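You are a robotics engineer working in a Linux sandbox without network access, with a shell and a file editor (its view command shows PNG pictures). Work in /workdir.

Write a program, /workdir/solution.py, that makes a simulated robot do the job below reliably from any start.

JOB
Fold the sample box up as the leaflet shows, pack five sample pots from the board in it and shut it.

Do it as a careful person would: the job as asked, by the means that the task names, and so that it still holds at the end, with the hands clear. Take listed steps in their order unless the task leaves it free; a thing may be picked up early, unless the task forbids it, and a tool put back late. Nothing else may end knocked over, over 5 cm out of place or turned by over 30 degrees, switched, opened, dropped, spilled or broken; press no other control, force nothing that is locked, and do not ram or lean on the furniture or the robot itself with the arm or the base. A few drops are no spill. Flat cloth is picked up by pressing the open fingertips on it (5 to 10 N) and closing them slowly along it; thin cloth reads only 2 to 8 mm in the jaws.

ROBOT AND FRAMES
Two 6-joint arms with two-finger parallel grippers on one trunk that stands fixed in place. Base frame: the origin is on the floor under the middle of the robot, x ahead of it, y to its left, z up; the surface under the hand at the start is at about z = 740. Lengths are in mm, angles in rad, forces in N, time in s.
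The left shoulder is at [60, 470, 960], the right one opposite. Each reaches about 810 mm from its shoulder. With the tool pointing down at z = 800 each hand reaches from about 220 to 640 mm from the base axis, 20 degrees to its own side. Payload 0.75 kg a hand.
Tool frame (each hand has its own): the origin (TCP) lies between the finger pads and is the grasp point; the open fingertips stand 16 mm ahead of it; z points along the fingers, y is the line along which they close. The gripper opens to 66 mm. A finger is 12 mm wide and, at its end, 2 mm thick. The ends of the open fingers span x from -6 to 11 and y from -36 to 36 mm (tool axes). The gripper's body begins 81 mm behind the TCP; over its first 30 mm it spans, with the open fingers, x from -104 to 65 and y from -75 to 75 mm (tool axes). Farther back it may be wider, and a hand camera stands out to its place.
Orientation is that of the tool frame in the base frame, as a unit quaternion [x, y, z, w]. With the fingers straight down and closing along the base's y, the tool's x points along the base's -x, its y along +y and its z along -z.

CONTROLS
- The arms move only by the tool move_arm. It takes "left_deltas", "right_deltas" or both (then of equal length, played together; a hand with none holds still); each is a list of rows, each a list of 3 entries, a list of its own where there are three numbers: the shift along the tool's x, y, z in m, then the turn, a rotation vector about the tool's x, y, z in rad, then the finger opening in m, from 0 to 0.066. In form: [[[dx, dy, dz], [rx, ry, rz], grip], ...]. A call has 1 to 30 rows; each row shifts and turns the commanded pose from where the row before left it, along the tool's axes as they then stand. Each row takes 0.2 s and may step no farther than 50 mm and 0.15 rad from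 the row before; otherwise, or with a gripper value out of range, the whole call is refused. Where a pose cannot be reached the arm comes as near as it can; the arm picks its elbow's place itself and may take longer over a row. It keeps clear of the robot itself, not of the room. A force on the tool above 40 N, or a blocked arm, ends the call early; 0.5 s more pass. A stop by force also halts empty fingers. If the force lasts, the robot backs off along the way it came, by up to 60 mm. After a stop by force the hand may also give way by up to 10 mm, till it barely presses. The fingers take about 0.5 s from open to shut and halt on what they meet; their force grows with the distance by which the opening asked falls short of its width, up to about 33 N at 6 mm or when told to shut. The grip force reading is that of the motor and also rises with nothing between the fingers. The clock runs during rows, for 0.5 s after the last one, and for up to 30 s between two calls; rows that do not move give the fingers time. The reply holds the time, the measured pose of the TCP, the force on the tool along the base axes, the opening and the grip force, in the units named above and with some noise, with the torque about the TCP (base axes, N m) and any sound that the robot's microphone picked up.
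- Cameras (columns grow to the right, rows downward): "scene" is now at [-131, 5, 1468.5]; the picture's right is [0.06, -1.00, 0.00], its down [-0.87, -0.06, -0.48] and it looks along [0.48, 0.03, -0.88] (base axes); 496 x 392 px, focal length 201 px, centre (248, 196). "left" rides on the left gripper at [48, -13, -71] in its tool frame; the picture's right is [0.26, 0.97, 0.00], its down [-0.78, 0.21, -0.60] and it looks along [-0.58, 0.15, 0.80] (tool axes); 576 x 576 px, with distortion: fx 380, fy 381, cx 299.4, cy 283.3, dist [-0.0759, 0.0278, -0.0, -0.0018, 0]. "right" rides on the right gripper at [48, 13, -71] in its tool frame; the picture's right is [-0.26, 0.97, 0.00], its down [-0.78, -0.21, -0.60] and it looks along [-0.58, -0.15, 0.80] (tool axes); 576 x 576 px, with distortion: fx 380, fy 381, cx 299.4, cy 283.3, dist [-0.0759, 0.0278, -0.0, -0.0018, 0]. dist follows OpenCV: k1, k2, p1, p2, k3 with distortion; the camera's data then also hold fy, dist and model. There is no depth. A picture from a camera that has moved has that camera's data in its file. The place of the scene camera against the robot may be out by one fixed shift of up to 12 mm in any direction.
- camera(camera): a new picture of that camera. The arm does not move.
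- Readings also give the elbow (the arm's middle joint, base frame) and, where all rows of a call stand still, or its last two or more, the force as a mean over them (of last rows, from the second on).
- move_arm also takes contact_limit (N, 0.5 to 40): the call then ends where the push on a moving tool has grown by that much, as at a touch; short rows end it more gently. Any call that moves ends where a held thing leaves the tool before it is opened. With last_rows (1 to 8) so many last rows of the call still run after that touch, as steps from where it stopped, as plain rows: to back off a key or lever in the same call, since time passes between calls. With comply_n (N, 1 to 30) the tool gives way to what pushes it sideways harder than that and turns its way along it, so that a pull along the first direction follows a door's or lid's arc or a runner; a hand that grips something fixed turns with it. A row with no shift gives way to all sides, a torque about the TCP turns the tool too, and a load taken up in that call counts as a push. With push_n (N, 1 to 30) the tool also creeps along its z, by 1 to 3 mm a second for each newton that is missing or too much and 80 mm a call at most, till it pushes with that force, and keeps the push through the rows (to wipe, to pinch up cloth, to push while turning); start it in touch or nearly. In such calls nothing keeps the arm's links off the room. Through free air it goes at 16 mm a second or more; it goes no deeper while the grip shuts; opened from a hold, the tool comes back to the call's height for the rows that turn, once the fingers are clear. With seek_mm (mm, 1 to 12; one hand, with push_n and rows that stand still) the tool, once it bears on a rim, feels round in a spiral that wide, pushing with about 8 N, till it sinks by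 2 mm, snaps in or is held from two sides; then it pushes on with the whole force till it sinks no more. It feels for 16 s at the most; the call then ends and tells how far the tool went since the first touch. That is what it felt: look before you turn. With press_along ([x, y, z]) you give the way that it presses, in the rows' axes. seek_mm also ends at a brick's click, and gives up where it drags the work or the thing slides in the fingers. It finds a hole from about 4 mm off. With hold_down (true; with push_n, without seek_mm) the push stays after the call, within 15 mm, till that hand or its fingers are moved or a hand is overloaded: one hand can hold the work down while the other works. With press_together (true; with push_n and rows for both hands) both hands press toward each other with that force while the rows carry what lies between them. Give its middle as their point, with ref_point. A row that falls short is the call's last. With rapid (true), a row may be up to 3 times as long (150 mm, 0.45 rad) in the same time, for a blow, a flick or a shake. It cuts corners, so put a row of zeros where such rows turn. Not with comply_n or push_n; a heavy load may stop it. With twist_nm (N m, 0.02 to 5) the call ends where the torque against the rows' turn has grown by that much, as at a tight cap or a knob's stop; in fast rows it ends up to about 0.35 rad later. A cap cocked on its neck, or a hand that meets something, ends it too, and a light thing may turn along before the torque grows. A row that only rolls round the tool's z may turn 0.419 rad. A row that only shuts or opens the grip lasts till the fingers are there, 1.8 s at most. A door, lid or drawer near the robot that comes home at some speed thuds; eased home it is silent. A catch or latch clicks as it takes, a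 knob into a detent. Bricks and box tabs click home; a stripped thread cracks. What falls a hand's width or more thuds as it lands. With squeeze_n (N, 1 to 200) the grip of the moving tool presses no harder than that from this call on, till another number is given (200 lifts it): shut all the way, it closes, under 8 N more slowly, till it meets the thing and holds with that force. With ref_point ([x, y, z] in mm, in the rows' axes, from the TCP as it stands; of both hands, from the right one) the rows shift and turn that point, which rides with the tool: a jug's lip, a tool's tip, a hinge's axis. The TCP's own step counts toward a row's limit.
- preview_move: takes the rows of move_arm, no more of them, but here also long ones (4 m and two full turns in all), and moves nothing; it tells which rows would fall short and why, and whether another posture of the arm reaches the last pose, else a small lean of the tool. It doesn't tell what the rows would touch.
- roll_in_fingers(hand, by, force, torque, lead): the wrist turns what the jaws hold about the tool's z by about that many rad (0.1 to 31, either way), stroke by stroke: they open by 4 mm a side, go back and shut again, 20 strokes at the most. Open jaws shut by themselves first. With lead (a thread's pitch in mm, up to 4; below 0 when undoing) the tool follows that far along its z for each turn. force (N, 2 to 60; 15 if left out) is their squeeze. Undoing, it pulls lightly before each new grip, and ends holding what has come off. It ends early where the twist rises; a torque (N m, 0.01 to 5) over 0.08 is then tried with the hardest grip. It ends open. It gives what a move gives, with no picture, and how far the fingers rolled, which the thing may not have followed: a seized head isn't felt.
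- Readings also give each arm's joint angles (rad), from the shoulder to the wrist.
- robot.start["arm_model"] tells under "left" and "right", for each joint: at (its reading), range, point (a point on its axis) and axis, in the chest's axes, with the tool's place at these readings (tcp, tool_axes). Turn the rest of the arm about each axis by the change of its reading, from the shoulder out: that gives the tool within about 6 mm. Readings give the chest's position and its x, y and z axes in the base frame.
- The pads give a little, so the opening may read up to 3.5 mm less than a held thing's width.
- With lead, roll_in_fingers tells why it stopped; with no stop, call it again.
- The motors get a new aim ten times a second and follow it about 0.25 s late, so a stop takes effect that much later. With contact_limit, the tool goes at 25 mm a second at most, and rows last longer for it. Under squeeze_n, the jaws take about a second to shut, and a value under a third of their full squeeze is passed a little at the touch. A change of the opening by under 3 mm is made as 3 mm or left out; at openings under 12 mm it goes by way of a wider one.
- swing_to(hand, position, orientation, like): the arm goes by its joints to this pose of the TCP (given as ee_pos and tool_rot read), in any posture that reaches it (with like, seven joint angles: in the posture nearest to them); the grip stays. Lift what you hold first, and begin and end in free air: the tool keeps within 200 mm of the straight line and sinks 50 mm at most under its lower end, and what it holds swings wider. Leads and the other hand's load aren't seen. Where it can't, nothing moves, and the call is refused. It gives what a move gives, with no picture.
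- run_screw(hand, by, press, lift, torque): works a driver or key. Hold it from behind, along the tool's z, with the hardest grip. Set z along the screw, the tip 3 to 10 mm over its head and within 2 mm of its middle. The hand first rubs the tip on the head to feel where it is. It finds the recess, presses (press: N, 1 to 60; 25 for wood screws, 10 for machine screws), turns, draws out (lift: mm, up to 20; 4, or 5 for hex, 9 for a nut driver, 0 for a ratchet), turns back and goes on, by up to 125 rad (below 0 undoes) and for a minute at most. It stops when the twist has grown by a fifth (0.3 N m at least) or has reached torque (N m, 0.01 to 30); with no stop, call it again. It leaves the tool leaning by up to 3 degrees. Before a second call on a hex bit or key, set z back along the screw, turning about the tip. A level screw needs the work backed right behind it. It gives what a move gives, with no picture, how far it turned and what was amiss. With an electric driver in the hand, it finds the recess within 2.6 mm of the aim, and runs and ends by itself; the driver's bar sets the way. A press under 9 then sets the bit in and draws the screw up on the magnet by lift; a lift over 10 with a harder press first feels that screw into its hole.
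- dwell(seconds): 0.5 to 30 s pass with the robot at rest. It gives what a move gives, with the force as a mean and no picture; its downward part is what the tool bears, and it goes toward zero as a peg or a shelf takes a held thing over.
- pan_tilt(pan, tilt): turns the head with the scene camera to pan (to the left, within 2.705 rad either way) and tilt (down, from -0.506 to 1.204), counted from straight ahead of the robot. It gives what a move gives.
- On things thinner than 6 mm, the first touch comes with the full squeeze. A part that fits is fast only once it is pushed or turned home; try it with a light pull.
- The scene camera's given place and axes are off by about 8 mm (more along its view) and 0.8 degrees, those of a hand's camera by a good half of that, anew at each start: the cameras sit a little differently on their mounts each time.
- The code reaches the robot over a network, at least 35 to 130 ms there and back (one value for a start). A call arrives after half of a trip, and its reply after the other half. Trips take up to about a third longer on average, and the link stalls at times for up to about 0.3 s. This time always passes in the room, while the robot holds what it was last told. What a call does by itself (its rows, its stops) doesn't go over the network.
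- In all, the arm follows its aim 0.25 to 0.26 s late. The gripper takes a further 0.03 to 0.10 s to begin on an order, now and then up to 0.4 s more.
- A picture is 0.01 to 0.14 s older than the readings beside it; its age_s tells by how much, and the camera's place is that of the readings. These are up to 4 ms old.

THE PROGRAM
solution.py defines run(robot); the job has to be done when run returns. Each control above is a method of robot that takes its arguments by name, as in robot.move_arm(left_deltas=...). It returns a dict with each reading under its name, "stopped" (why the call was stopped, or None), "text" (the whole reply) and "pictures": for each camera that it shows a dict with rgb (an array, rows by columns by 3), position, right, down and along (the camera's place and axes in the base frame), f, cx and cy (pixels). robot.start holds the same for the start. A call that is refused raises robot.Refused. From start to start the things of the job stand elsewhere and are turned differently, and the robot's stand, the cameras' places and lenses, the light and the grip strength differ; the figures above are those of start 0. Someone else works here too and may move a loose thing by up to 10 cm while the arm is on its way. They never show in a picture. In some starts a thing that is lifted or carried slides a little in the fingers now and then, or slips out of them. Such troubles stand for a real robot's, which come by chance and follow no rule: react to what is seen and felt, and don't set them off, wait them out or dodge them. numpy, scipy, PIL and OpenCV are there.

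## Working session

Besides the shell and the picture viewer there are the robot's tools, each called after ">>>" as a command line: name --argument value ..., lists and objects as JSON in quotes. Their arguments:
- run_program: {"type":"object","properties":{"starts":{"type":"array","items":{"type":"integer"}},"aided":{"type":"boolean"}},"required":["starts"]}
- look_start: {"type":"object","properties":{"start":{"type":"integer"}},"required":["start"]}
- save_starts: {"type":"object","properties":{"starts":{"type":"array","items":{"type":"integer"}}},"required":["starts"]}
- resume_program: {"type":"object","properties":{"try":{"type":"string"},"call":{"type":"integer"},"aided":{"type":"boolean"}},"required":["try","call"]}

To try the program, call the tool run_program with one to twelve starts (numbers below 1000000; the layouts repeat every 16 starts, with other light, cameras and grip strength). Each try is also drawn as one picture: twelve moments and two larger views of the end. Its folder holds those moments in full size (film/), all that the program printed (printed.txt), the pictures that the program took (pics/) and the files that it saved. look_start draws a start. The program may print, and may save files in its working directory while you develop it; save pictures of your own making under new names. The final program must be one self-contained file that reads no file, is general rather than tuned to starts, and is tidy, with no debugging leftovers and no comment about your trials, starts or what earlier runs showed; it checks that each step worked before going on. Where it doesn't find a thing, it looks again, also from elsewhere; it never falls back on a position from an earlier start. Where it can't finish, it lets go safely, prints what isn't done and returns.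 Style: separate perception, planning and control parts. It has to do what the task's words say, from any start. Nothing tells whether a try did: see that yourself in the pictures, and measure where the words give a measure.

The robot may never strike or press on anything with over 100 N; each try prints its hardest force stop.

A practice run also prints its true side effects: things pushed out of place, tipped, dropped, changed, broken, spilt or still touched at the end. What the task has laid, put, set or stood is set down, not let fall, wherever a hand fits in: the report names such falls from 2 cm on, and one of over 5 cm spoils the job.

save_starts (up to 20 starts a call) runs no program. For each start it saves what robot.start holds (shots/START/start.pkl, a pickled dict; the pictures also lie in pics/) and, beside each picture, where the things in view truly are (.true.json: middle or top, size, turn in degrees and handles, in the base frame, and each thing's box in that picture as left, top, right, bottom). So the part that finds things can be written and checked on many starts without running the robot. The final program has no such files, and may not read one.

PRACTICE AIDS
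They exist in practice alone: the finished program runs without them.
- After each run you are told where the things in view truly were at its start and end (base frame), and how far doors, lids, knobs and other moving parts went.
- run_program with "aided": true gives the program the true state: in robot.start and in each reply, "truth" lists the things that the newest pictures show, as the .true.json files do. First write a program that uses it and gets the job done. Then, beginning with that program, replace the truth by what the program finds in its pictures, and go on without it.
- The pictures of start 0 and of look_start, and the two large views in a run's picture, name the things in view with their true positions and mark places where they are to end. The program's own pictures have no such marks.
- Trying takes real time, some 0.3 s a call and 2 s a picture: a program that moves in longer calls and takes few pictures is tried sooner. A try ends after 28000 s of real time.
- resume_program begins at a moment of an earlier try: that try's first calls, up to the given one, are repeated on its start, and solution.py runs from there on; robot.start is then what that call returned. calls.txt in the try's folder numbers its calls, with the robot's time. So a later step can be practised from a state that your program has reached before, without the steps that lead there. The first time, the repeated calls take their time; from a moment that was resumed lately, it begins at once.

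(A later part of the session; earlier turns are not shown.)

```bash
cd /workdir && ls && wc -l src/*.py dev/*.py && cat mk.sh o.sh && cat src/a_base.py
```

```text
cam.py
dev
edgeres.py
errfit.py
errfit2.py
fing.py
fing2.py
flatfit.py
geo_truth.py
ident.py
ident2.py
ident3.py
ident4.py
kin0.py
lay.py
mk.sh
mm.py
mont.py
mosaic.py
o.sh
pics
rect.py
runs
servo.py
shape.py
shots
solution.py
src
start0
tmp
   428 src/a_base.py
   474 src/b_vision.py
   738 src/c_plan.py
   165 src/d_control.py
   316 src/e_job.py
    56 dev/ab.py
    30 dev/collect.py
    28 dev/e1.py
     9 dev/e10.py
    24 dev/e2.py
    20 dev/e3.py
    26 dev/e4.py
    22 dev/e5.py
    15 dev/e6.py
    19 dev/e7.py
    17 dev/e8.py
    19 dev/e9.py
   110 dev/h.py
   131 dev/lib0.py
   110 dev/lib1.py
    18 dev/x1.py
    36 dev/x2.py
     6 dev/x3.py
    29 dev/x4.py
    31 dev/x5.py
  2877 total
#!/bin/bash
cd /workdir; cat src/a_base.py src/b_vision.py src/c_plan.py src/d_control.py src/e_job.py dev/h.py "$@" > solution.py; python -c "exec(open('solution.py').read())"
#!/bin/bash
cd /workdir; n=$(ls runs | tail -1 | cut -c1-3); for d in runs/${n}_*; do echo "## $d"; sed -n '/^resume/,$p;' $d/out.txt | grep . -q && sed -n '/^resume/,$p' $d/out.txt | cut -c1-${W:-170} || cut -c1-${W:-170} $d/out.txt; done | grep -v "${X:-^$}"
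"""Fold a roll-end sample box, pack five pots in it and shut it.

Parts: geometry, models (arms, hands, box), perception, planning, control, and the job itself.
Lengths are in mm. Joint angles are in rad, all other angles in degrees. The box frame has its origin on the table
under the middle of the base panel, Y toward the lid and X to the right as seen from the front wall.
"""
import functools
import itertools
import re
from dataclasses import dataclass, field, replace

import cv2
import numpy as np
from scipy.ndimage import map_coordinates
from scipy.sparse import coo_matrix
from scipy.sparse.csgraph import dijkstra
from scipy.spatial.distance import cdist
from scipy.spatial.transform import Rotation, Slerp


class Trouble(Exception):
    """A step cannot go on as it was planned."""


# ======================================================================================================================
# Geometry
# ======================================================================================================================

X, Y, Z = np.eye(3)


def sind(angle):
    return np.sin(np.radians(angle))


def cosd(angle):
    return np.cos(np.radians(angle))


def unit(v):
    v = np.asarray(v, float)
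    return v / np.maximum(np.linalg.norm(v, axis=-1, keepdims=True), 1e-12)


def spin(axis, angle):
    """Rotation matrices about coordinate axis 0, 1 or 2 for any array of angles in rad."""
    angle = np.asarray(angle, float)
    i, j = (axis + 1) % 3, (axis + 2) % 3
    rot = np.zeros(angle.shape + (3, 3))
    rot[..., axis, axis] = 1
    rot[..., i, i] = rot[..., j, j] = np.cos(angle)
    rot[..., j, i] = np.sin(angle)
    rot[..., i, j] = -rot[..., j, i]
    return rot


def turn(axis, degrees):
    return spin(axis, np.radians(degrees))


def from_rotvec(v):
    return cv2.Rodrigues(np.asarray(v, float))[0]


def to_rotvec(rot):
    return Rotation.from_matrix(rot).as_rotvec()


def rotate(rot, v):
    return (rot @ np.asarray(v, float)[..., None])[..., 0]


def wrap(degrees):
    return (degrees + 180.0) % 360.0 - 180.0


def vectors(x, y, z):
    return np.stack(np.broadcast_arrays(x, y, z), axis=-1).astype(float)


def ramp(start, end, step):
    """Even values after start, up to and with end, at most step apart."""
    start, end = np.asarray(start, float), np.asarray(end, float)
    count = max(1, int(np.ceil(np.linalg.norm(end - start) / step)))
    return np.linspace(start, end, count + 1)[1:]


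def polyline(points, step):
    points = np.asarray(points, float)
    return np.concatenate([points[:1]] + [ramp(a, b, step) for a, b in zip(points, points[1:])])


@dataclass
class Frame:
    origin: np.ndarray
    rot: np.ndarray

    @staticmethod
    def flat(x, y, yaw, z=0.0):
        return Frame(np.array([x, y, z], float), turn(2, yaw))

    @staticmethod
    def of_step(step):
        """The frame that is shifted by the first three numbers and turned by the last three."""
        return Frame(np.array(step[:3], float), from_rotvec(np.radians(step[3:])))

    def __matmul__(self, inner):
        return Frame(self.out(inner.origin), self.rot @ inner.rot)

    def inverse(self):
        return Frame(self.into(np.zeros(3)), self.rot.T)

    def out(self, points):
        return np.asarray(points, float) @ self.rot.T + self.origin

    def into(self, points):
        return (np.asarray(points, float) - self.origin) @ self.rot


@dataclass
class Solid:
    """A block whose upright edges may be rounded off, up to a cylinder."""
    frame: Frame
    half: tuple
    rounding: float = 0.0

    def distance(self, points):
        beyond = np.abs(self.frame.into(points)) - self.half
        flat = beyond[..., :2] + self.rounding
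        side = np.hypot(*np.moveaxis(np.maximum(flat, 0), -1, 0)) + np.minimum(flat.max(-1), 0) - self.rounding
        top = beyond[..., 2]
        return np.hypot(np.maximum(side, 0), np.maximum(top, 0)) + np.minimum(np.maximum(side, top), 0)

    def hides(self, eye, points, margin=0.0):
        start = self.frame.into(eye)
        ray = self.frame.into(points) - start + 1e-9
        half = np.add(self.half, margin)
        one, other = (-half - start) / ray, (half - start) / ray
        return np.maximum(np.minimum(one, other).max(-1), 0) < np.minimum(np.maximum(one, other).min(-1), 1)


# ======================================================================================================================
# Models: arms and hands
# ======================================================================================================================

HANDS = ('left', 'right')
OTHER = {'left': 'right', 'right': 'left'}
TABLE_Z = 740.0
SHOULDER = {'left': np.array([60.0, 470.0, 960.0]), 'right': np.array([60.0, -470.0, 960.0])}
UPPER_ARM, FOREARM, WRIST_TO_TCP = np.array([59.5, 0.0, 300.0]), 300.0, 199.8
JOINT_RANGE = np.array([[-3.054, 3.054], [-1.815, 1.2217], [0.3, 3.107], [-3.054, 3.054], [0.25, 2.199], [-3.054, 3.054]])
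JOINT_STIFFNESS = np.array([75.0, 262.0, 330.0, 70.0, 145.0, 18.0])
FULL_GAP, TIP_AHEAD, PADS = 66.0, 16.0, np.array([4.0, 0.0, 8.0])
TABLE = Solid(Frame.flat(510, 200, 0, TABLE_Z), (290, 500, 100))
PLINTH = Solid(Frame.flat(-67, 0, 0, 805), (250, 700, 33))


class Arm:
    """Where the links of one arm are, for an array of joint angles."""

    def __init__(self, hand, q):
        q = np.asarray(q, float)
        waist = spin(2, q[..., 0])
        upper = waist @ spin(1, q[..., 1])
        fore = upper @ spin(1, q[..., 2])
        rolled = fore @ spin(2, q[..., 3])
        self.rot = rolled @ spin(1, q[..., 4]) @ spin(2, q[..., 5])
        self.shoulder = np.broadcast_to(SHOULDER[hand], q.shape[:-1] + (3,))
        self.elbow = self.shoulder + upper @ UPPER_ARM
        self.wrist = self.elbow + fore[..., 2] * FOREARM
        self.tcp = self.wrist + self.rot[..., 2] * WRIST_TO_TCP
        self.axes = np.stack([waist[..., 2], waist[..., 1], waist[..., 1], fore[..., 2], rolled[..., 1],
                              self.rot[..., 2]], axis=-2)
        self.pivots = np.stack([self.shoulder] * 2 + [self.elbow] + [self.wrist] * 3, axis=-2)

    def torques(self, point, force):
        """Joint torques in N m that go with a force at a point of the hand."""
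        levers = np.cross(self.axes, point[..., None, :] - self.pivots)
        return (levers * np.asarray(force, float)[..., None, :]).sum(-1) / 1000

    def weight_torques(self):
        fore = self.wrist - self.elbow
        masses = [(0.8, self.shoulder + 0.75 * (self.elbow - self.shoulder), 1), (0.35, self.elbow + 0.35 * fore, 2),
                  (0.42, self.elbow + 0.83 * fore, 3), (0.12, self.wrist + 46 * self.rot[..., 2], 4),
                  (0.75, self.wrist + self.rot @ np.array([-10.0, 0.0, 110.0]), 5)]
        return sum(self.torques(place, -9.81 * mass * Z) * (np.arange(6) <= last) for mass, place, last in masses)

    def balls(self, gap):
        """Centres of the balls that cover fingers, hand and forearm, in the order of BALL_RADII."""
        hand = hand_balls(gap) @ np.swapaxes(self.rot, -1, -2) + self.tcp[..., None, :]
        fore = self.wrist[..., None, :] + FOREARM_BALLS[:, None] * (self.elbow - self.wrist)[..., None, :]
        return np.concatenate([hand, fore], axis=-2)


def solve_arm(hand, tcp, rot):
    """Joint angles for tool poses, elbow up and wrist bent down. Beyond its length the arm is stretched out."""
    x, y, z = np.moveaxis(tcp - rot[..., 2] * WRIST_TO_TCP - SHOULDER[hand], -1, 0)
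    upper, offset = np.linalg.norm(UPPER_ARM), np.arctan2(UPPER_ARM[0], UPPER_ARM[2])
    cosine = np.clip((x * x + y * y + z * z - upper ** 2 - FOREARM ** 2) / (2 * upper * FOREARM), -1, 1)
    bend = np.arccos(cosine)
    waist = np.arctan2(y, x)
    shoulder = np.arctan2(np.hypot(x, y), z) - np.arctan2(FOREARM * np.sin(bend), upper + FOREARM * cosine) - offset
    wrist = np.swapaxes(spin(2, waist) @ spin(1, shoulder + bend + offset), -1, -2) @ rot
    return np.stack([waist, shoulder, bend + offset, np.arctan2(wrist[..., 1, 2], wrist[..., 0, 2]),
                     np.arccos(np.clip(wrist[..., 2, 2], -1, 1)), np.arctan2(wrist[..., 2, 1], -wrist[..., 2, 0])], -1)


def cover_hand():
    """Balls (x, y, z, radius) in the tool frame, for shut fingers, and the finger that each one rides on."""
    finger = [(x, y, z, r) for xs, y, z, r in [((1, 7), 1.7, 13, 2.6), ((-1, 9), 4, 4, 4), ((-3, 10), 6, -6, 6),
                                               ((-5, 12), 9, -18, 8), ((-10, 3, 16), 13, -33, 10),
                                               ((-16, 2, 19), 16, -48, 12), ((-10, 10), 17, -64, 12)] for x in xs]
    body = [(x, y, -85, 13) for x in (-9, 9) for y in (-64, -43, -21, 0, 21, 43, 64)]
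    body += [(x, y, z, 20) for x in (-19, -2) for y in (-13, 13) for z in (-110, -135)]
    body += [(x, y, z, 17) for x, z in ((-97, -113), (-76, -121), (-50, -118)) for y in (-9, 9)]
    body += [(x, y, -84, 14) for x in (32, 52) for y in (-13, 13)]
    body += [(-3, 0, z, 40) for z in (-165, -195)]
    balls = [(x, side * y, z, r) for side in (-1, 1) for x, y, z, r in finger] + body
    return np.array(balls, float), np.repeat([-1.0, 1.0, 0.0], [len(finger), len(finger), len(body)])


HAND_BALLS, BALL_SIDES = cover_hand()
FOREARM_BALLS = np.linspace(0.15, 0.9, 6)
BALL_RADII = np.r_[HAND_BALLS[:, 3], np.full(len(FOREARM_BALLS), 36.0)]
ON_FINGER = np.r_[BALL_SIDES != 0, np.zeros(len(FOREARM_BALLS), bool)]


def hand_balls(gap):
    return HAND_BALLS[:, :3] + np.multiply.outer(np.asarray(gap, float) / 2, BALL_SIDES)[..., None] * Y


def hand_rot(heading=0.0, tilt=0.0, lean=0.0, flip=1):
    """Fingers down, closing along the heading; the wrist tilts toward the heading and leans to the left of it.

    The finger at flip * y of the tool is the one that lies ahead."""
    upright = np.array([[0.0, flip, 0.0], [flip, 0.0, 0.0], [0.0, 0.0, -1.0]])
    return turn(2, heading) @ turn(1, tilt) @ turn(0, -np.asarray(lean, float)) @ upright


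def fingertip(rot, side=0, gap=0.0):
    """In the tool frame, the lowest point of one finger's end (side +-1) or the point between the two (side 0)."""
    return vectors(4 - 5 * np.clip(10 * rot[..., 2, 0], -1, 1), np.multiply(side, gap) / 2, TIP_AHEAD)


@dataclass
class Stroke:
    """Poses of a hand in a row, with the finger gap, the opening to ask for, and the force to exert at the tip."""
    tcp: np.ndarray
    rot: np.ndarray
    tip: np.ndarray
    gap: np.ndarray
    grip: np.ndarray
    force: np.ndarray

    @staticmethod
    def of_tip(points, rot, gap=0.0, side=0, grip=None, force=(0, 0, 0)):
        points, rot = np.atleast_2d(np.asarray(points, float)), np.asarray(rot, float).reshape(-1, 3, 3)
        count = max(len(points), len(rot), np.size(gap), np.size(grip), len(np.atleast_2d(force)))
        rot, gap = np.broadcast_to(rot, (count, 3, 3)), np.broadcast_to(np.asarray(gap, float), count)
        points = np.broadcast_to(points, (count, 3))
        grip = np.clip(np.broadcast_to(gap if grip is None else grip, count), 0, FULL_GAP)
        return Stroke(points - rotate(rot, fingertip(rot, side, gap)), rot, points, gap, grip,
                      np.broadcast_to(np.asarray(force, float), (count, 3)))

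    @staticmethod
    def of_pads(points, rot, gap=0.0):
        """Poses with the middle of the finger pads at these points."""
        return Stroke.of_tip(points + rotate(rot, fingertip(rot) - PADS), rot, gap)

    def __len__(self):
        return len(self.tcp)

    def __add__(self, other):
        return Stroke(*(np.concatenate(pair) for pair in zip(vars(self).values(), vars(other).values())))

    def __getitem__(self, rows):
        rows = [rows] if np.isscalar(rows) else rows
        return Stroke(*(part[rows] for part in vars(self).values()))

    def placed(self, frame):
        return Stroke(frame.out(self.tcp), frame.rot @ self.rot, frame.out(self.tip), self.gap, self.grip,
                      self.force @ frame.rot.T)

    def shifted(self, by):
        return replace(self, tcp=self.tcp + by, tip=self.tip + by)

    def turned(self, rot):
        """The same way of the tip, with the hand turned about it."""
        return replace(self, tcp=self.tip + (self.tcp - self.tip) @ rot.T, rot=rot @ self.rot)

    def onward(self, by, step):
        """A straight move on from the last pose."""
        shifts = ramp(np.zeros(3), by, step)
        return self[[-1] * len(shifts)].shifted(shifts)

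    def pushing(self, force):
        return replace(self, force=np.broadcast_to(np.asarray(force, float), self.force.shape))

    def opened(self, gap):
        return replace(self, gap=np.full(len(self), float(gap)), grip=np.full(len(self), float(gap)))


# ======================================================================================================================
# Models: the box and the things around it
# ======================================================================================================================

CARD = 3.0
POT_RADIUS, POT_HEIGHT, POT_LID, POT_COUNT = 21.0, 25.0, 9.0, 5
BOARD_HALF = (80.0, 120.0, 4.5)
LEAFLET_SHEET = np.array([(-210, -96.5, 0), (210, -96.5, 0), (210, 40, 265), (-210, 40, 265)])
TAB_SPAN, TAB_LENGTH, SLOT_SPAN, SLOT_ROW = (39, 72), 2.8, (38, 74), (-69.5, -65.5)


@dataclass
class Panel:
    """A panel of the flat blank: its outline, the middle of its crease, and the heading from it to its parent."""
    parent: str
    crease: tuple
    heading: float
    outline: list

    def __post_init__(self):
        self.outline = np.array(self.outline, float)
        self.frame = Frame.flat(*self.crease, self.heading)
        self.length = -self.frame.into(vectors(*self.outline.T, 0))[:, 0].min()

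    def mirrored(self):
        return Panel(self.parent.replace('right', 'left'), (-self.crease[0], self.crease[1]), 180 - self.heading,
                     self.outline[::-1] * (-1, 1))

    def folded(self, angle):
        """The move that takes the flat panel to this angle against its parent."""
        hinge = self.frame.origin + Z * CARD / 2
        rot = self.frame.rot @ turn(1, angle) @ self.frame.rot.T
        return Frame(hinge - rot @ hinge, rot)


def cut_blank():
    def both(half):
        return half + [(-x, y) for x, y in half[::-1]]

    panels = {
        'base': Panel('', (0, 0), 0, both([(101.5, -74), (101.5, 74)])),
        'right side': Panel('base', (101.5, 0), 180, [(101.5, -70.7), (150.8, -70.7), (150.8, 70.8), (101.5, 70.8)]),
        'right front ear': Panel('right side', (126, -70.7), 90,
                                 [(104.2, -70.7), (104.2, -129.8), (139, -129.8), (148.7, -110), (148.7, -70.7)]),
        'right back ear': Panel('right side', (126, 70.8), -90,
                                [(103.5, 70.8), (148.5, 70.8), (148.5, 108.5), (138.5, 128.6), (103.5, 128.6)]),
        'front wall': Panel('base', (0, -74), 90, both([(102.4, -123.4), (102.4, -74)])),
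        'wall top': Panel('front wall', (0, -123.4), 90, both([(98.3, -130.1), (98.5, -123.4)])),
        'inner wall': Panel('wall top', (0, -130.1), 90, both([(96.7, -175.6), (98.3, -130.1)])),
        'back wall': Panel('base', (0, 74), -90, both([(101.3, 74), (101.3, 123.2)])),
        'lid': Panel('back wall', (0, 123.2), -90, both([(96.8, 123.2), (96.8, 261.2)])),
        'right lid wing': Panel('lid', (96.8, 207), 180, [(96.8, 129), (106.5, 133), (115.8, 140.7), (125.7, 153.5),
                                                          (136.4, 174.6), (136.4, 239), (96.8, 253.8)]),
        'lid flap': Panel('lid', (0, 261.5), -90, both([(90.8, 261.5), (79.3, 300)])),
    }
    panels.update({name.replace('right', 'left'): p.mirrored() for name, p in panels.items() if 'right' in name})
    return panels


PANELS = cut_blank()


@dataclass
class Box:
    x: float
    y: float
    yaw: float
    angles: dict = field(default_factory=lambda: dict.fromkeys(list(PANELS)[1:], 0.0))

    @property
    def frame(self):
        return on_table(self.place)

    @property
    def place(self):
        return np.array([self.x, self.y, self.yaw])

    def at(self, place):
        return Box(*map(float, place), dict(self.angles))

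    def bent(self, angles):
        return Box(self.x, self.y, self.yaw, {**self.angles, **angles})

    def panel_frames(self):
        """For each panel, the frame that takes its points in the flat blank to where they now are."""
        frames = {'base': self.frame}
        for name, angle in self.angles.items():
            frames[name] = frames[PANELS[name].parent] @ PANELS[name].folded(angle)
        return frames

    def solids(self):
        result = {}
        for name, frame in self.panel_frames().items():
            low, high = PANELS[name].outline.min(0), PANELS[name].outline.max(0)
            result[name] = Solid(frame @ Frame.flat(*(low + high) / 2, 0, CARD / 2), (*(high - low) / 2, CARD / 2))
        return result

    def raised_solids(self):
        return {name: solid for name, solid in self.solids().items() if solid.frame.origin[2] > TABLE_Z + 1.5 * CARD}

    def rim(self, step):
        """Points along the outlines of all panels."""
        return np.concatenate([frame.out(polyline(vectors(*np.r_[PANELS[name].outline, PANELS[name].outline[:1]].T,
                                                          CARD / 2), step)[1:])
                               for name, frame in self.panel_frames().items()])


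def on_table(place):
    return Frame.flat(*place, TABLE_Z)


def board_solid(place):
    return Solid(on_table(place) @ Frame.flat(0, 0, 0, BOARD_HALF[2]), BOARD_HALF)


def leaflet_solids(place):
    """The leaning sheet and the plate that it stands on."""
    (half, foot, _), (_, top, height) = LEAFLET_SHEET[1:3]
    sheet = Frame(np.array([0, (foot + top) / 2, height / 2]), turn(0, np.degrees(np.arctan2(height, top - foot))))
    return [Solid(on_table(place) @ sheet, (half, np.hypot(height, top - foot) / 2, 2)),
            Solid(on_table(place) @ Frame.flat(0, 0, 0, 10), (half, -foot, 10))]


def pot_solid(foot):
    return Solid(Frame.flat(foot[0], foot[1], 0, foot[2] + POT_HEIGHT / 2), (POT_RADIUS, POT_RADIUS, POT_HEIGHT / 2),
                 POT_RADIUS)
```

```bash
cd /workdir && cat src/e_job.py
```

```text
# ======================================================================================================================
# The job
# ======================================================================================================================

SETTING_TIME, WELL_SEEN = 6.0, 0.6


class Bench:
    """Keeps the picture of the world up to date, and moves the hands about in it."""

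    def __init__(self, robot):
        self.rig, self.world = Rig(robot), None

    def travel(self, hand, joints, grip, laden=False):
        rig = self.rig
        rig.regain_step(hand)
        route = plan_travel(hand, rig.joints(hand), joints, max(grip, rig.gap(hand)), self.world, rig.balls(OTHER[hand]), laden)
        if not rig.follow_joints(hand, route, grip, carrying=laden):
            raise Trouble(f'the {hand} arm was stopped on its way: {rig.reading["stopped"]}')

    def park(self, hand):
        if np.abs(self.rig.joints(hand) - park_joints(hand))[:3].max() > 0.1:
            self.travel(hand, park_joints(hand), self.rig.servo[hand].grip)

    def reach(self, hand, stroke, laden=False):
        """Travels to where a stroke begins."""
        self.travel(hand, solve_arm(hand, stroke.tcp[0] - self.rig.calibration[hand].shift, stroke.rot[0]), stroke.grip[0], laden)

    def view(self, hand, points, distance, taken=()):
        rig = self.rig
        joints = plan_view(hand, rig.calibration[hand].seat, points, distance, self.world, rig.balls(OTHER[hand]),
                           rig.joints(hand), taken)
        if joints is None:
            raise Trouble(f'the {hand} camera cannot be brought over the place')
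        self.travel(hand, joints, FULL_GAP)
        return rig.picture(hand)

    def survey(self):
        rig = self.rig
        for hand in HANDS:
            rig.regain_step(hand)
            rig.follow_joints(hand, park_joints(hand)[None], FULL_GAP)
        scene = rig.picture('scene')
        blank = find_blank(scene)
        self.world = self.surroundings(scene, blank.box)
        views = [scene]
        for hand in HANDS:
            taken = []
            for distance in (330, 260, 260, 300):
                view = self.view(hand, blank.box.rim(50), distance, taken)
                if not taken:
                    find_mount(view)
                align(view, blank, 7)
                sighting = Sighting(view, blank, self.world.fixtures())
                adjust([sighting], [(view.nudge, 0, (25, 25, 25, 4, 4, 4))], (12, 8, 5, 3))
                taken.append(view)
                if sighting.agreement().mean() > 0.6:
                    views.append(view)
                    calibrate(views, blank)
            self.park(hand)
        self.world = self.surroundings(scene, blank.box)

    def surroundings(self, scene, box):
        pots = find_pots(scene, (420, 0), (230, 480), 2 * BOARD_HALF[2], 0.5)
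        return World(box, find_board(scene, pots), find_leaflet(scene), pots)

    def look(self):
        """Finds the box anew, in the shape that it is held to have."""
        hand, taken = min(HANDS, key=lambda hand: np.linalg.norm(SHOULDER[hand] - self.world.box.frame.origin)), []
        self.park(OTHER[hand])
        for attempt in range(4):
            if attempt % 2:
                self.park(hand)
                self.world.box, _ = self.sight(self.rig.picture('scene'), 250, 180)
            taken.append(self.view(hand, self.world.box.rim(50), 350, taken))
            box, share = self.sight(taken[-1], 54, 24)
            if share > WELL_SEEN:
                self.world.box = box
                return
        raise Trouble('the box is not to be seen as it should be')

    def sight(self, view, reach=0, sweep=0):
        screens = self.world.fixtures()[1:]
        return find_box(view, self.world.box, screens, reach, sweep) if reach else fit_box([view], self.world.box, screens)


class Job(Bench):
    def placed(self, plan):
        frame = self.world.box.frame @ plan.way.frame
        return {name: stroke.placed(frame) for name, stroke in plan.way.strokes.items()}

    def begin(self, plan):
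        """Brings the hands to their work, and gives the strokes for where the box is then seen to be."""
        rig, other = self.rig, OTHER[plan.hand]
        self.park(other)
        self.reach(plan.hand, self.placed(plan)['descend'])
        self.world.box, share = self.sight(rig.picture(plan.hand))
        if plan.hold:
            self.reach(other, plan.hold.shifted(70 * Z))
            rig.move(other, plan.hold.shifted(70 * Z).onward(-58 * Z, 20))
            rig.press(other, plan.hold, 20)
        return self.placed(plan)

    def let_go(self, plan):
        if plan.hold:
            self.rig.move(OTHER[plan.hand], plan.hold + plan.hold.onward(70 * Z, 15))
            self.park(OTHER[plan.hand])

    def prise(self, plan, strokes):
        """Lifts a flap off the table; gives the turn by which the hand was found to be out of level."""
        rig, hand = self.rig, plan.hand
        axis = (self.world.box.frame @ plan.way.frame).rot[:, 1]
        seat = strokes['seat']
        rig.move(hand, strokes['descend'])
        rig.press(hand, seat[0], 14)
        for row in range(1, len(seat)):
            rig.move(hand, seat[row])
            if rig.torque(hand) @ axis < 0:
                break
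        bias = from_rotvec(np.radians(SEAT_TILTS[row] - 0.6 - LEVEL_TILT) * axis)
        self.note('seat', SEAT_TILTS[row])
        lifts, needed = 0, sum(name.startswith('pinch') for name in strokes)
        for _ in range(needed + 3):
            rock = strokes[f'rock {lifts}'].turned(bias)
            rig.move(hand, strokes[f'pinch {lifts}'].turned(bias), squeeze_n=11)
            pinched = rig.gap(hand)
            if lifts > 2 and pinched < strokes[f'pinch {lifts}'].grip[-1] + 4:
                self.note('slides', pinched)
                return bias
            rig.move(hand, rock)
            rig.wait(1.5)
            held = rig.gap(hand) > rock.grip[-1] + 2.5
            self.note('rock', pinched, rig.gap(hand), rock.grip[-1])
            rig.move(hand, strokes[f'ease {lifts}'].turned(bias))
            lifts += held or lifts > 0
            if lifts == needed:
                return bias
        raise Trouble('the edge keeps slipping off the finger')

    def fold_flap(self, plan, step):
        rig, hand = self.rig, plan.hand
        strokes = self.begin(plan)
        bias = self.prise(plan, strokes)
        rig.move(hand, strokes['fork'].turned(bias))
        rig.move(hand, strokes['shut'].turned(bias), squeeze_n=25)
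        self.note('shut', rig.gap(hand))
        rig.move(hand, strokes['fold'].turned(bias))
        rig.wait(SETTING_TIME)
        self.note('swung')
        rig.move(hand, strokes['return'].turned(bias))
        if 'crease' in strokes:
            rig.move(hand, strokes['part'].turned(bias))
            rig.press(hand, strokes['anchor'].turned(bias), 18)
            rig.move(hand, strokes['crease'].turned(bias), squeeze_n=25)
            rig.wait(SETTING_TIME)
            self.note('peak')
        rig.move(hand, strokes['leave'].turned(bias))
        self.world = self.world.bent(step.result)
        self.look()

    def fold_hem(self, plan, step):
        rig, hand = self.rig, plan.hand
        strokes = self.begin(plan)
        bias = self.prise(plan, strokes)
        rig.move(hand, strokes['close'].turned(bias), squeeze_n=13)
        self.note('closed', rig.gap(hand))
        rig.move(hand, strokes['first hem'].turned(bias), squeeze_n=20)
        rig.wait(2)
        self.note('hem', rig.gap(hand))
        rig.move(hand, strokes['first ease'].turned(bias))
        for _ in range(2):
            rig.move(hand, strokes['shut'].turned(bias), squeeze_n=30)
            rig.move(hand, strokes['hem'].turned(bias))
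            rig.wait(3)
            self.note('hem', rig.gap(hand))
            rig.move(hand, strokes['ease'].turned(bias))
        rig.move(hand, strokes['leave'].turned(bias))
        self.world = self.world.bent(step.result)
        self.look()

    def fold_ear(self, plan, step):
        rig, hand = self.rig, plan.hand
        strokes = self.begin(plan)
        rig.move(hand, strokes['descend'])
        for sweep, seconds in enumerate((2, 3, SETTING_TIME)):
            rig.press(hand, strokes[f'anchor {sweep}'], 16)
            rig.move(hand, strokes[f'sweep {sweep}'], squeeze_n=20)
            rig.wait(seconds)
            self.note('swept', rig.gap(hand))
            rig.move(hand, strokes[f'return {sweep}'])
            self.note('back')
        self.let_go(plan)
        self.world = self.world.bent(step.result)
        self.look()

    def fold_wall(self, plan, step):
        rig, hand = self.rig, plan.hand
        strokes = self.begin(plan)
        rig.move(hand, strokes['descend'] + strokes['hold'], squeeze_n=25)
        self.note('held', rig.gap(hand))
        rig.move(hand, strokes['leave'])
        self.world = self.world.bent(step.result)
        self.look()

    def fold_front(self, plan, step):
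        rig, hand = self.rig, plan.hand
        strokes = self.begin(plan)
        bias = self.prise(plan, strokes)
        rig.move(hand, strokes['stand'].turned(bias))
        rig.wait(SETTING_TIME)
        self.note('stood')
        rig.move(hand, strokes['rear'].turned(bias))
        rig.move(hand, strokes['roll'].turned(bias), squeeze_n=200)
        self.note('rolled')
        rig.move(hand, strokes['squeeze'].turned(bias))
        self.note('squeezed', rig.gap(hand))
        for _ in range(4):
            rig.move(hand, strokes['shear'].turned(bias))
            self.note('sheared', rig.gap(hand))
            rig.move(hand, strokes['regrip'].turned(bias))
        rig.move(hand, strokes['leave'].turned(bias))
        self.let_go(plan)
        self.world = self.world.bent(step.result)
        self.look()

    def fold_back(self, plan, step):
        rig, hand = self.rig, plan.hand
        strokes = self.begin(plan)
        rig.move(hand, strokes['descend'] + strokes['hold'], squeeze_n=12)
        self.note('held', rig.gap(hand))
        self.trace('rise', hand, strokes['rise'], 5)
        rig.wait(SETTING_TIME)
        self.note('risen', rig.gap(hand))
        rig.move(hand, strokes['sink'] + strokes['leave'])
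        self.world = self.world.bent(step.result)
        self.let_go(plan)
        self.look()

    def spot_pot(self, view, foot):
        """Where the pot truly stands that is expected at this foot."""
        seen = find_pots(view, foot[:2], (24, 24), foot[2] - TABLE_Z)
        if not seen:
            raise Trouble('a pot is not where it was')
        return seen[0]

    def carry(self, plan):
        rig, hand = self.rig, plan.hand
        self.park(OTHER[hand])
        self.reach(hand, plan.pick.shifted(plan.start + HOVER * Z))
        start = self.spot_pot(rig.picture(hand), plan.start)
        self.note('pot', start - plan.start)
        self.world = self.world.without(plan.start)
        pick = plan.pick.shifted(start)
        rig.move(hand, pick.shifted(HOVER * Z).onward(-HOVER * Z, 20))
        held = replace(pick.opened(2 * POT_RADIUS), grip=np.zeros(1))
        rig.move(hand, held[[0] * 5], squeeze_n=15)
        self.note('gripped', rig.gap(hand))
        rig.move(hand, held.onward(HOVER * Z, 16), carrying=True)
        self.note('lifted', rig.gap(hand), rig.force(hand))
        place = replace(plan.place, grip=np.zeros(1)).shifted(plan.goal)
        self.reach(hand, place.shifted(HOVER * Z), laden=True)
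        rig.move(hand, place.shifted(HOVER * Z).onward((8 - HOVER) * Z, 18) + place.shifted(8 * Z).onward(-10 * Z, 3.5), carrying=True)
        self.note('placed', rig.gap(hand), rig.force(hand))
        opened = plan.place.shifted(plan.goal)
        rig.move(hand, opened[[0] * 3] + opened.onward(HOVER * Z, 20))
        foot = self.spot_pot(rig.picture(hand), plan.goal)
        self.note('stands', foot - plan.goal)
        if self.world.in_box(foot):
            self.world.packed.append(self.world.box.frame.into(foot)[:2])
        else:
            self.world.pots.append(foot)

    def slide(self, plan, places):
        """Takes hold of the box and moves it through these places."""
        rig, hand = self.rig, plan.hand
        strokes = self.begin(plan)
        home = self.world.box.frame.inverse()
        rig.move(hand, strokes['descend'])
        if plan.way.touching:
            rig.move(hand, strokes['hold'], squeeze_n=25)
            held = strokes['hold'][-1].shifted(2 * Z)
        else:
            rig.press(hand, strokes['hold'], 12)
            held = strokes['hold']
        self.note('held', rig.gap(hand))
        path = [held.placed(on_table(place) @ home) for place in places[1:]]
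        path = sum(path[1:], path[0])
        if not plan.way.touching:
            path = path.pushing(6 * unit(np.diff(path.tip, axis=0, prepend=held.tip)) - 12 * Z)
        rig.move(hand, path)
        self.world = self.world.at(places[-1])
        rig.move(hand, self.placed(plan)['leave'])
        self.look()

    def move_box(self, agenda):
        path = plan_station(self.world, agenda)
        if path is None:
            raise Trouble('there is no place on the table where the next step can be done')
        self.note('station', path[-1])
        while len(path) > 1:
            plan, part = plan_slide(self.world, path)
            if not plan:
                raise Trouble('the box cannot be moved on')
            self.slide(plan, part)
            path = path[len(part) - 1:]

    def next_step(self, agenda, moved=False):
        for least in (GOOD_ROOM, -np.inf)[moved:]:
            plans = [(choose(step.ways, self.world, AMPLE - 5), step) for step in agenda[0]]
            plans = [(plan, step) for plan, step in plans if plan and plan.merit >= least]
            if plans:
                return max(plans, key=lambda entry: entry[0].merit)
            self.move_box(agenda)
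        raise Trouble('no way')
```

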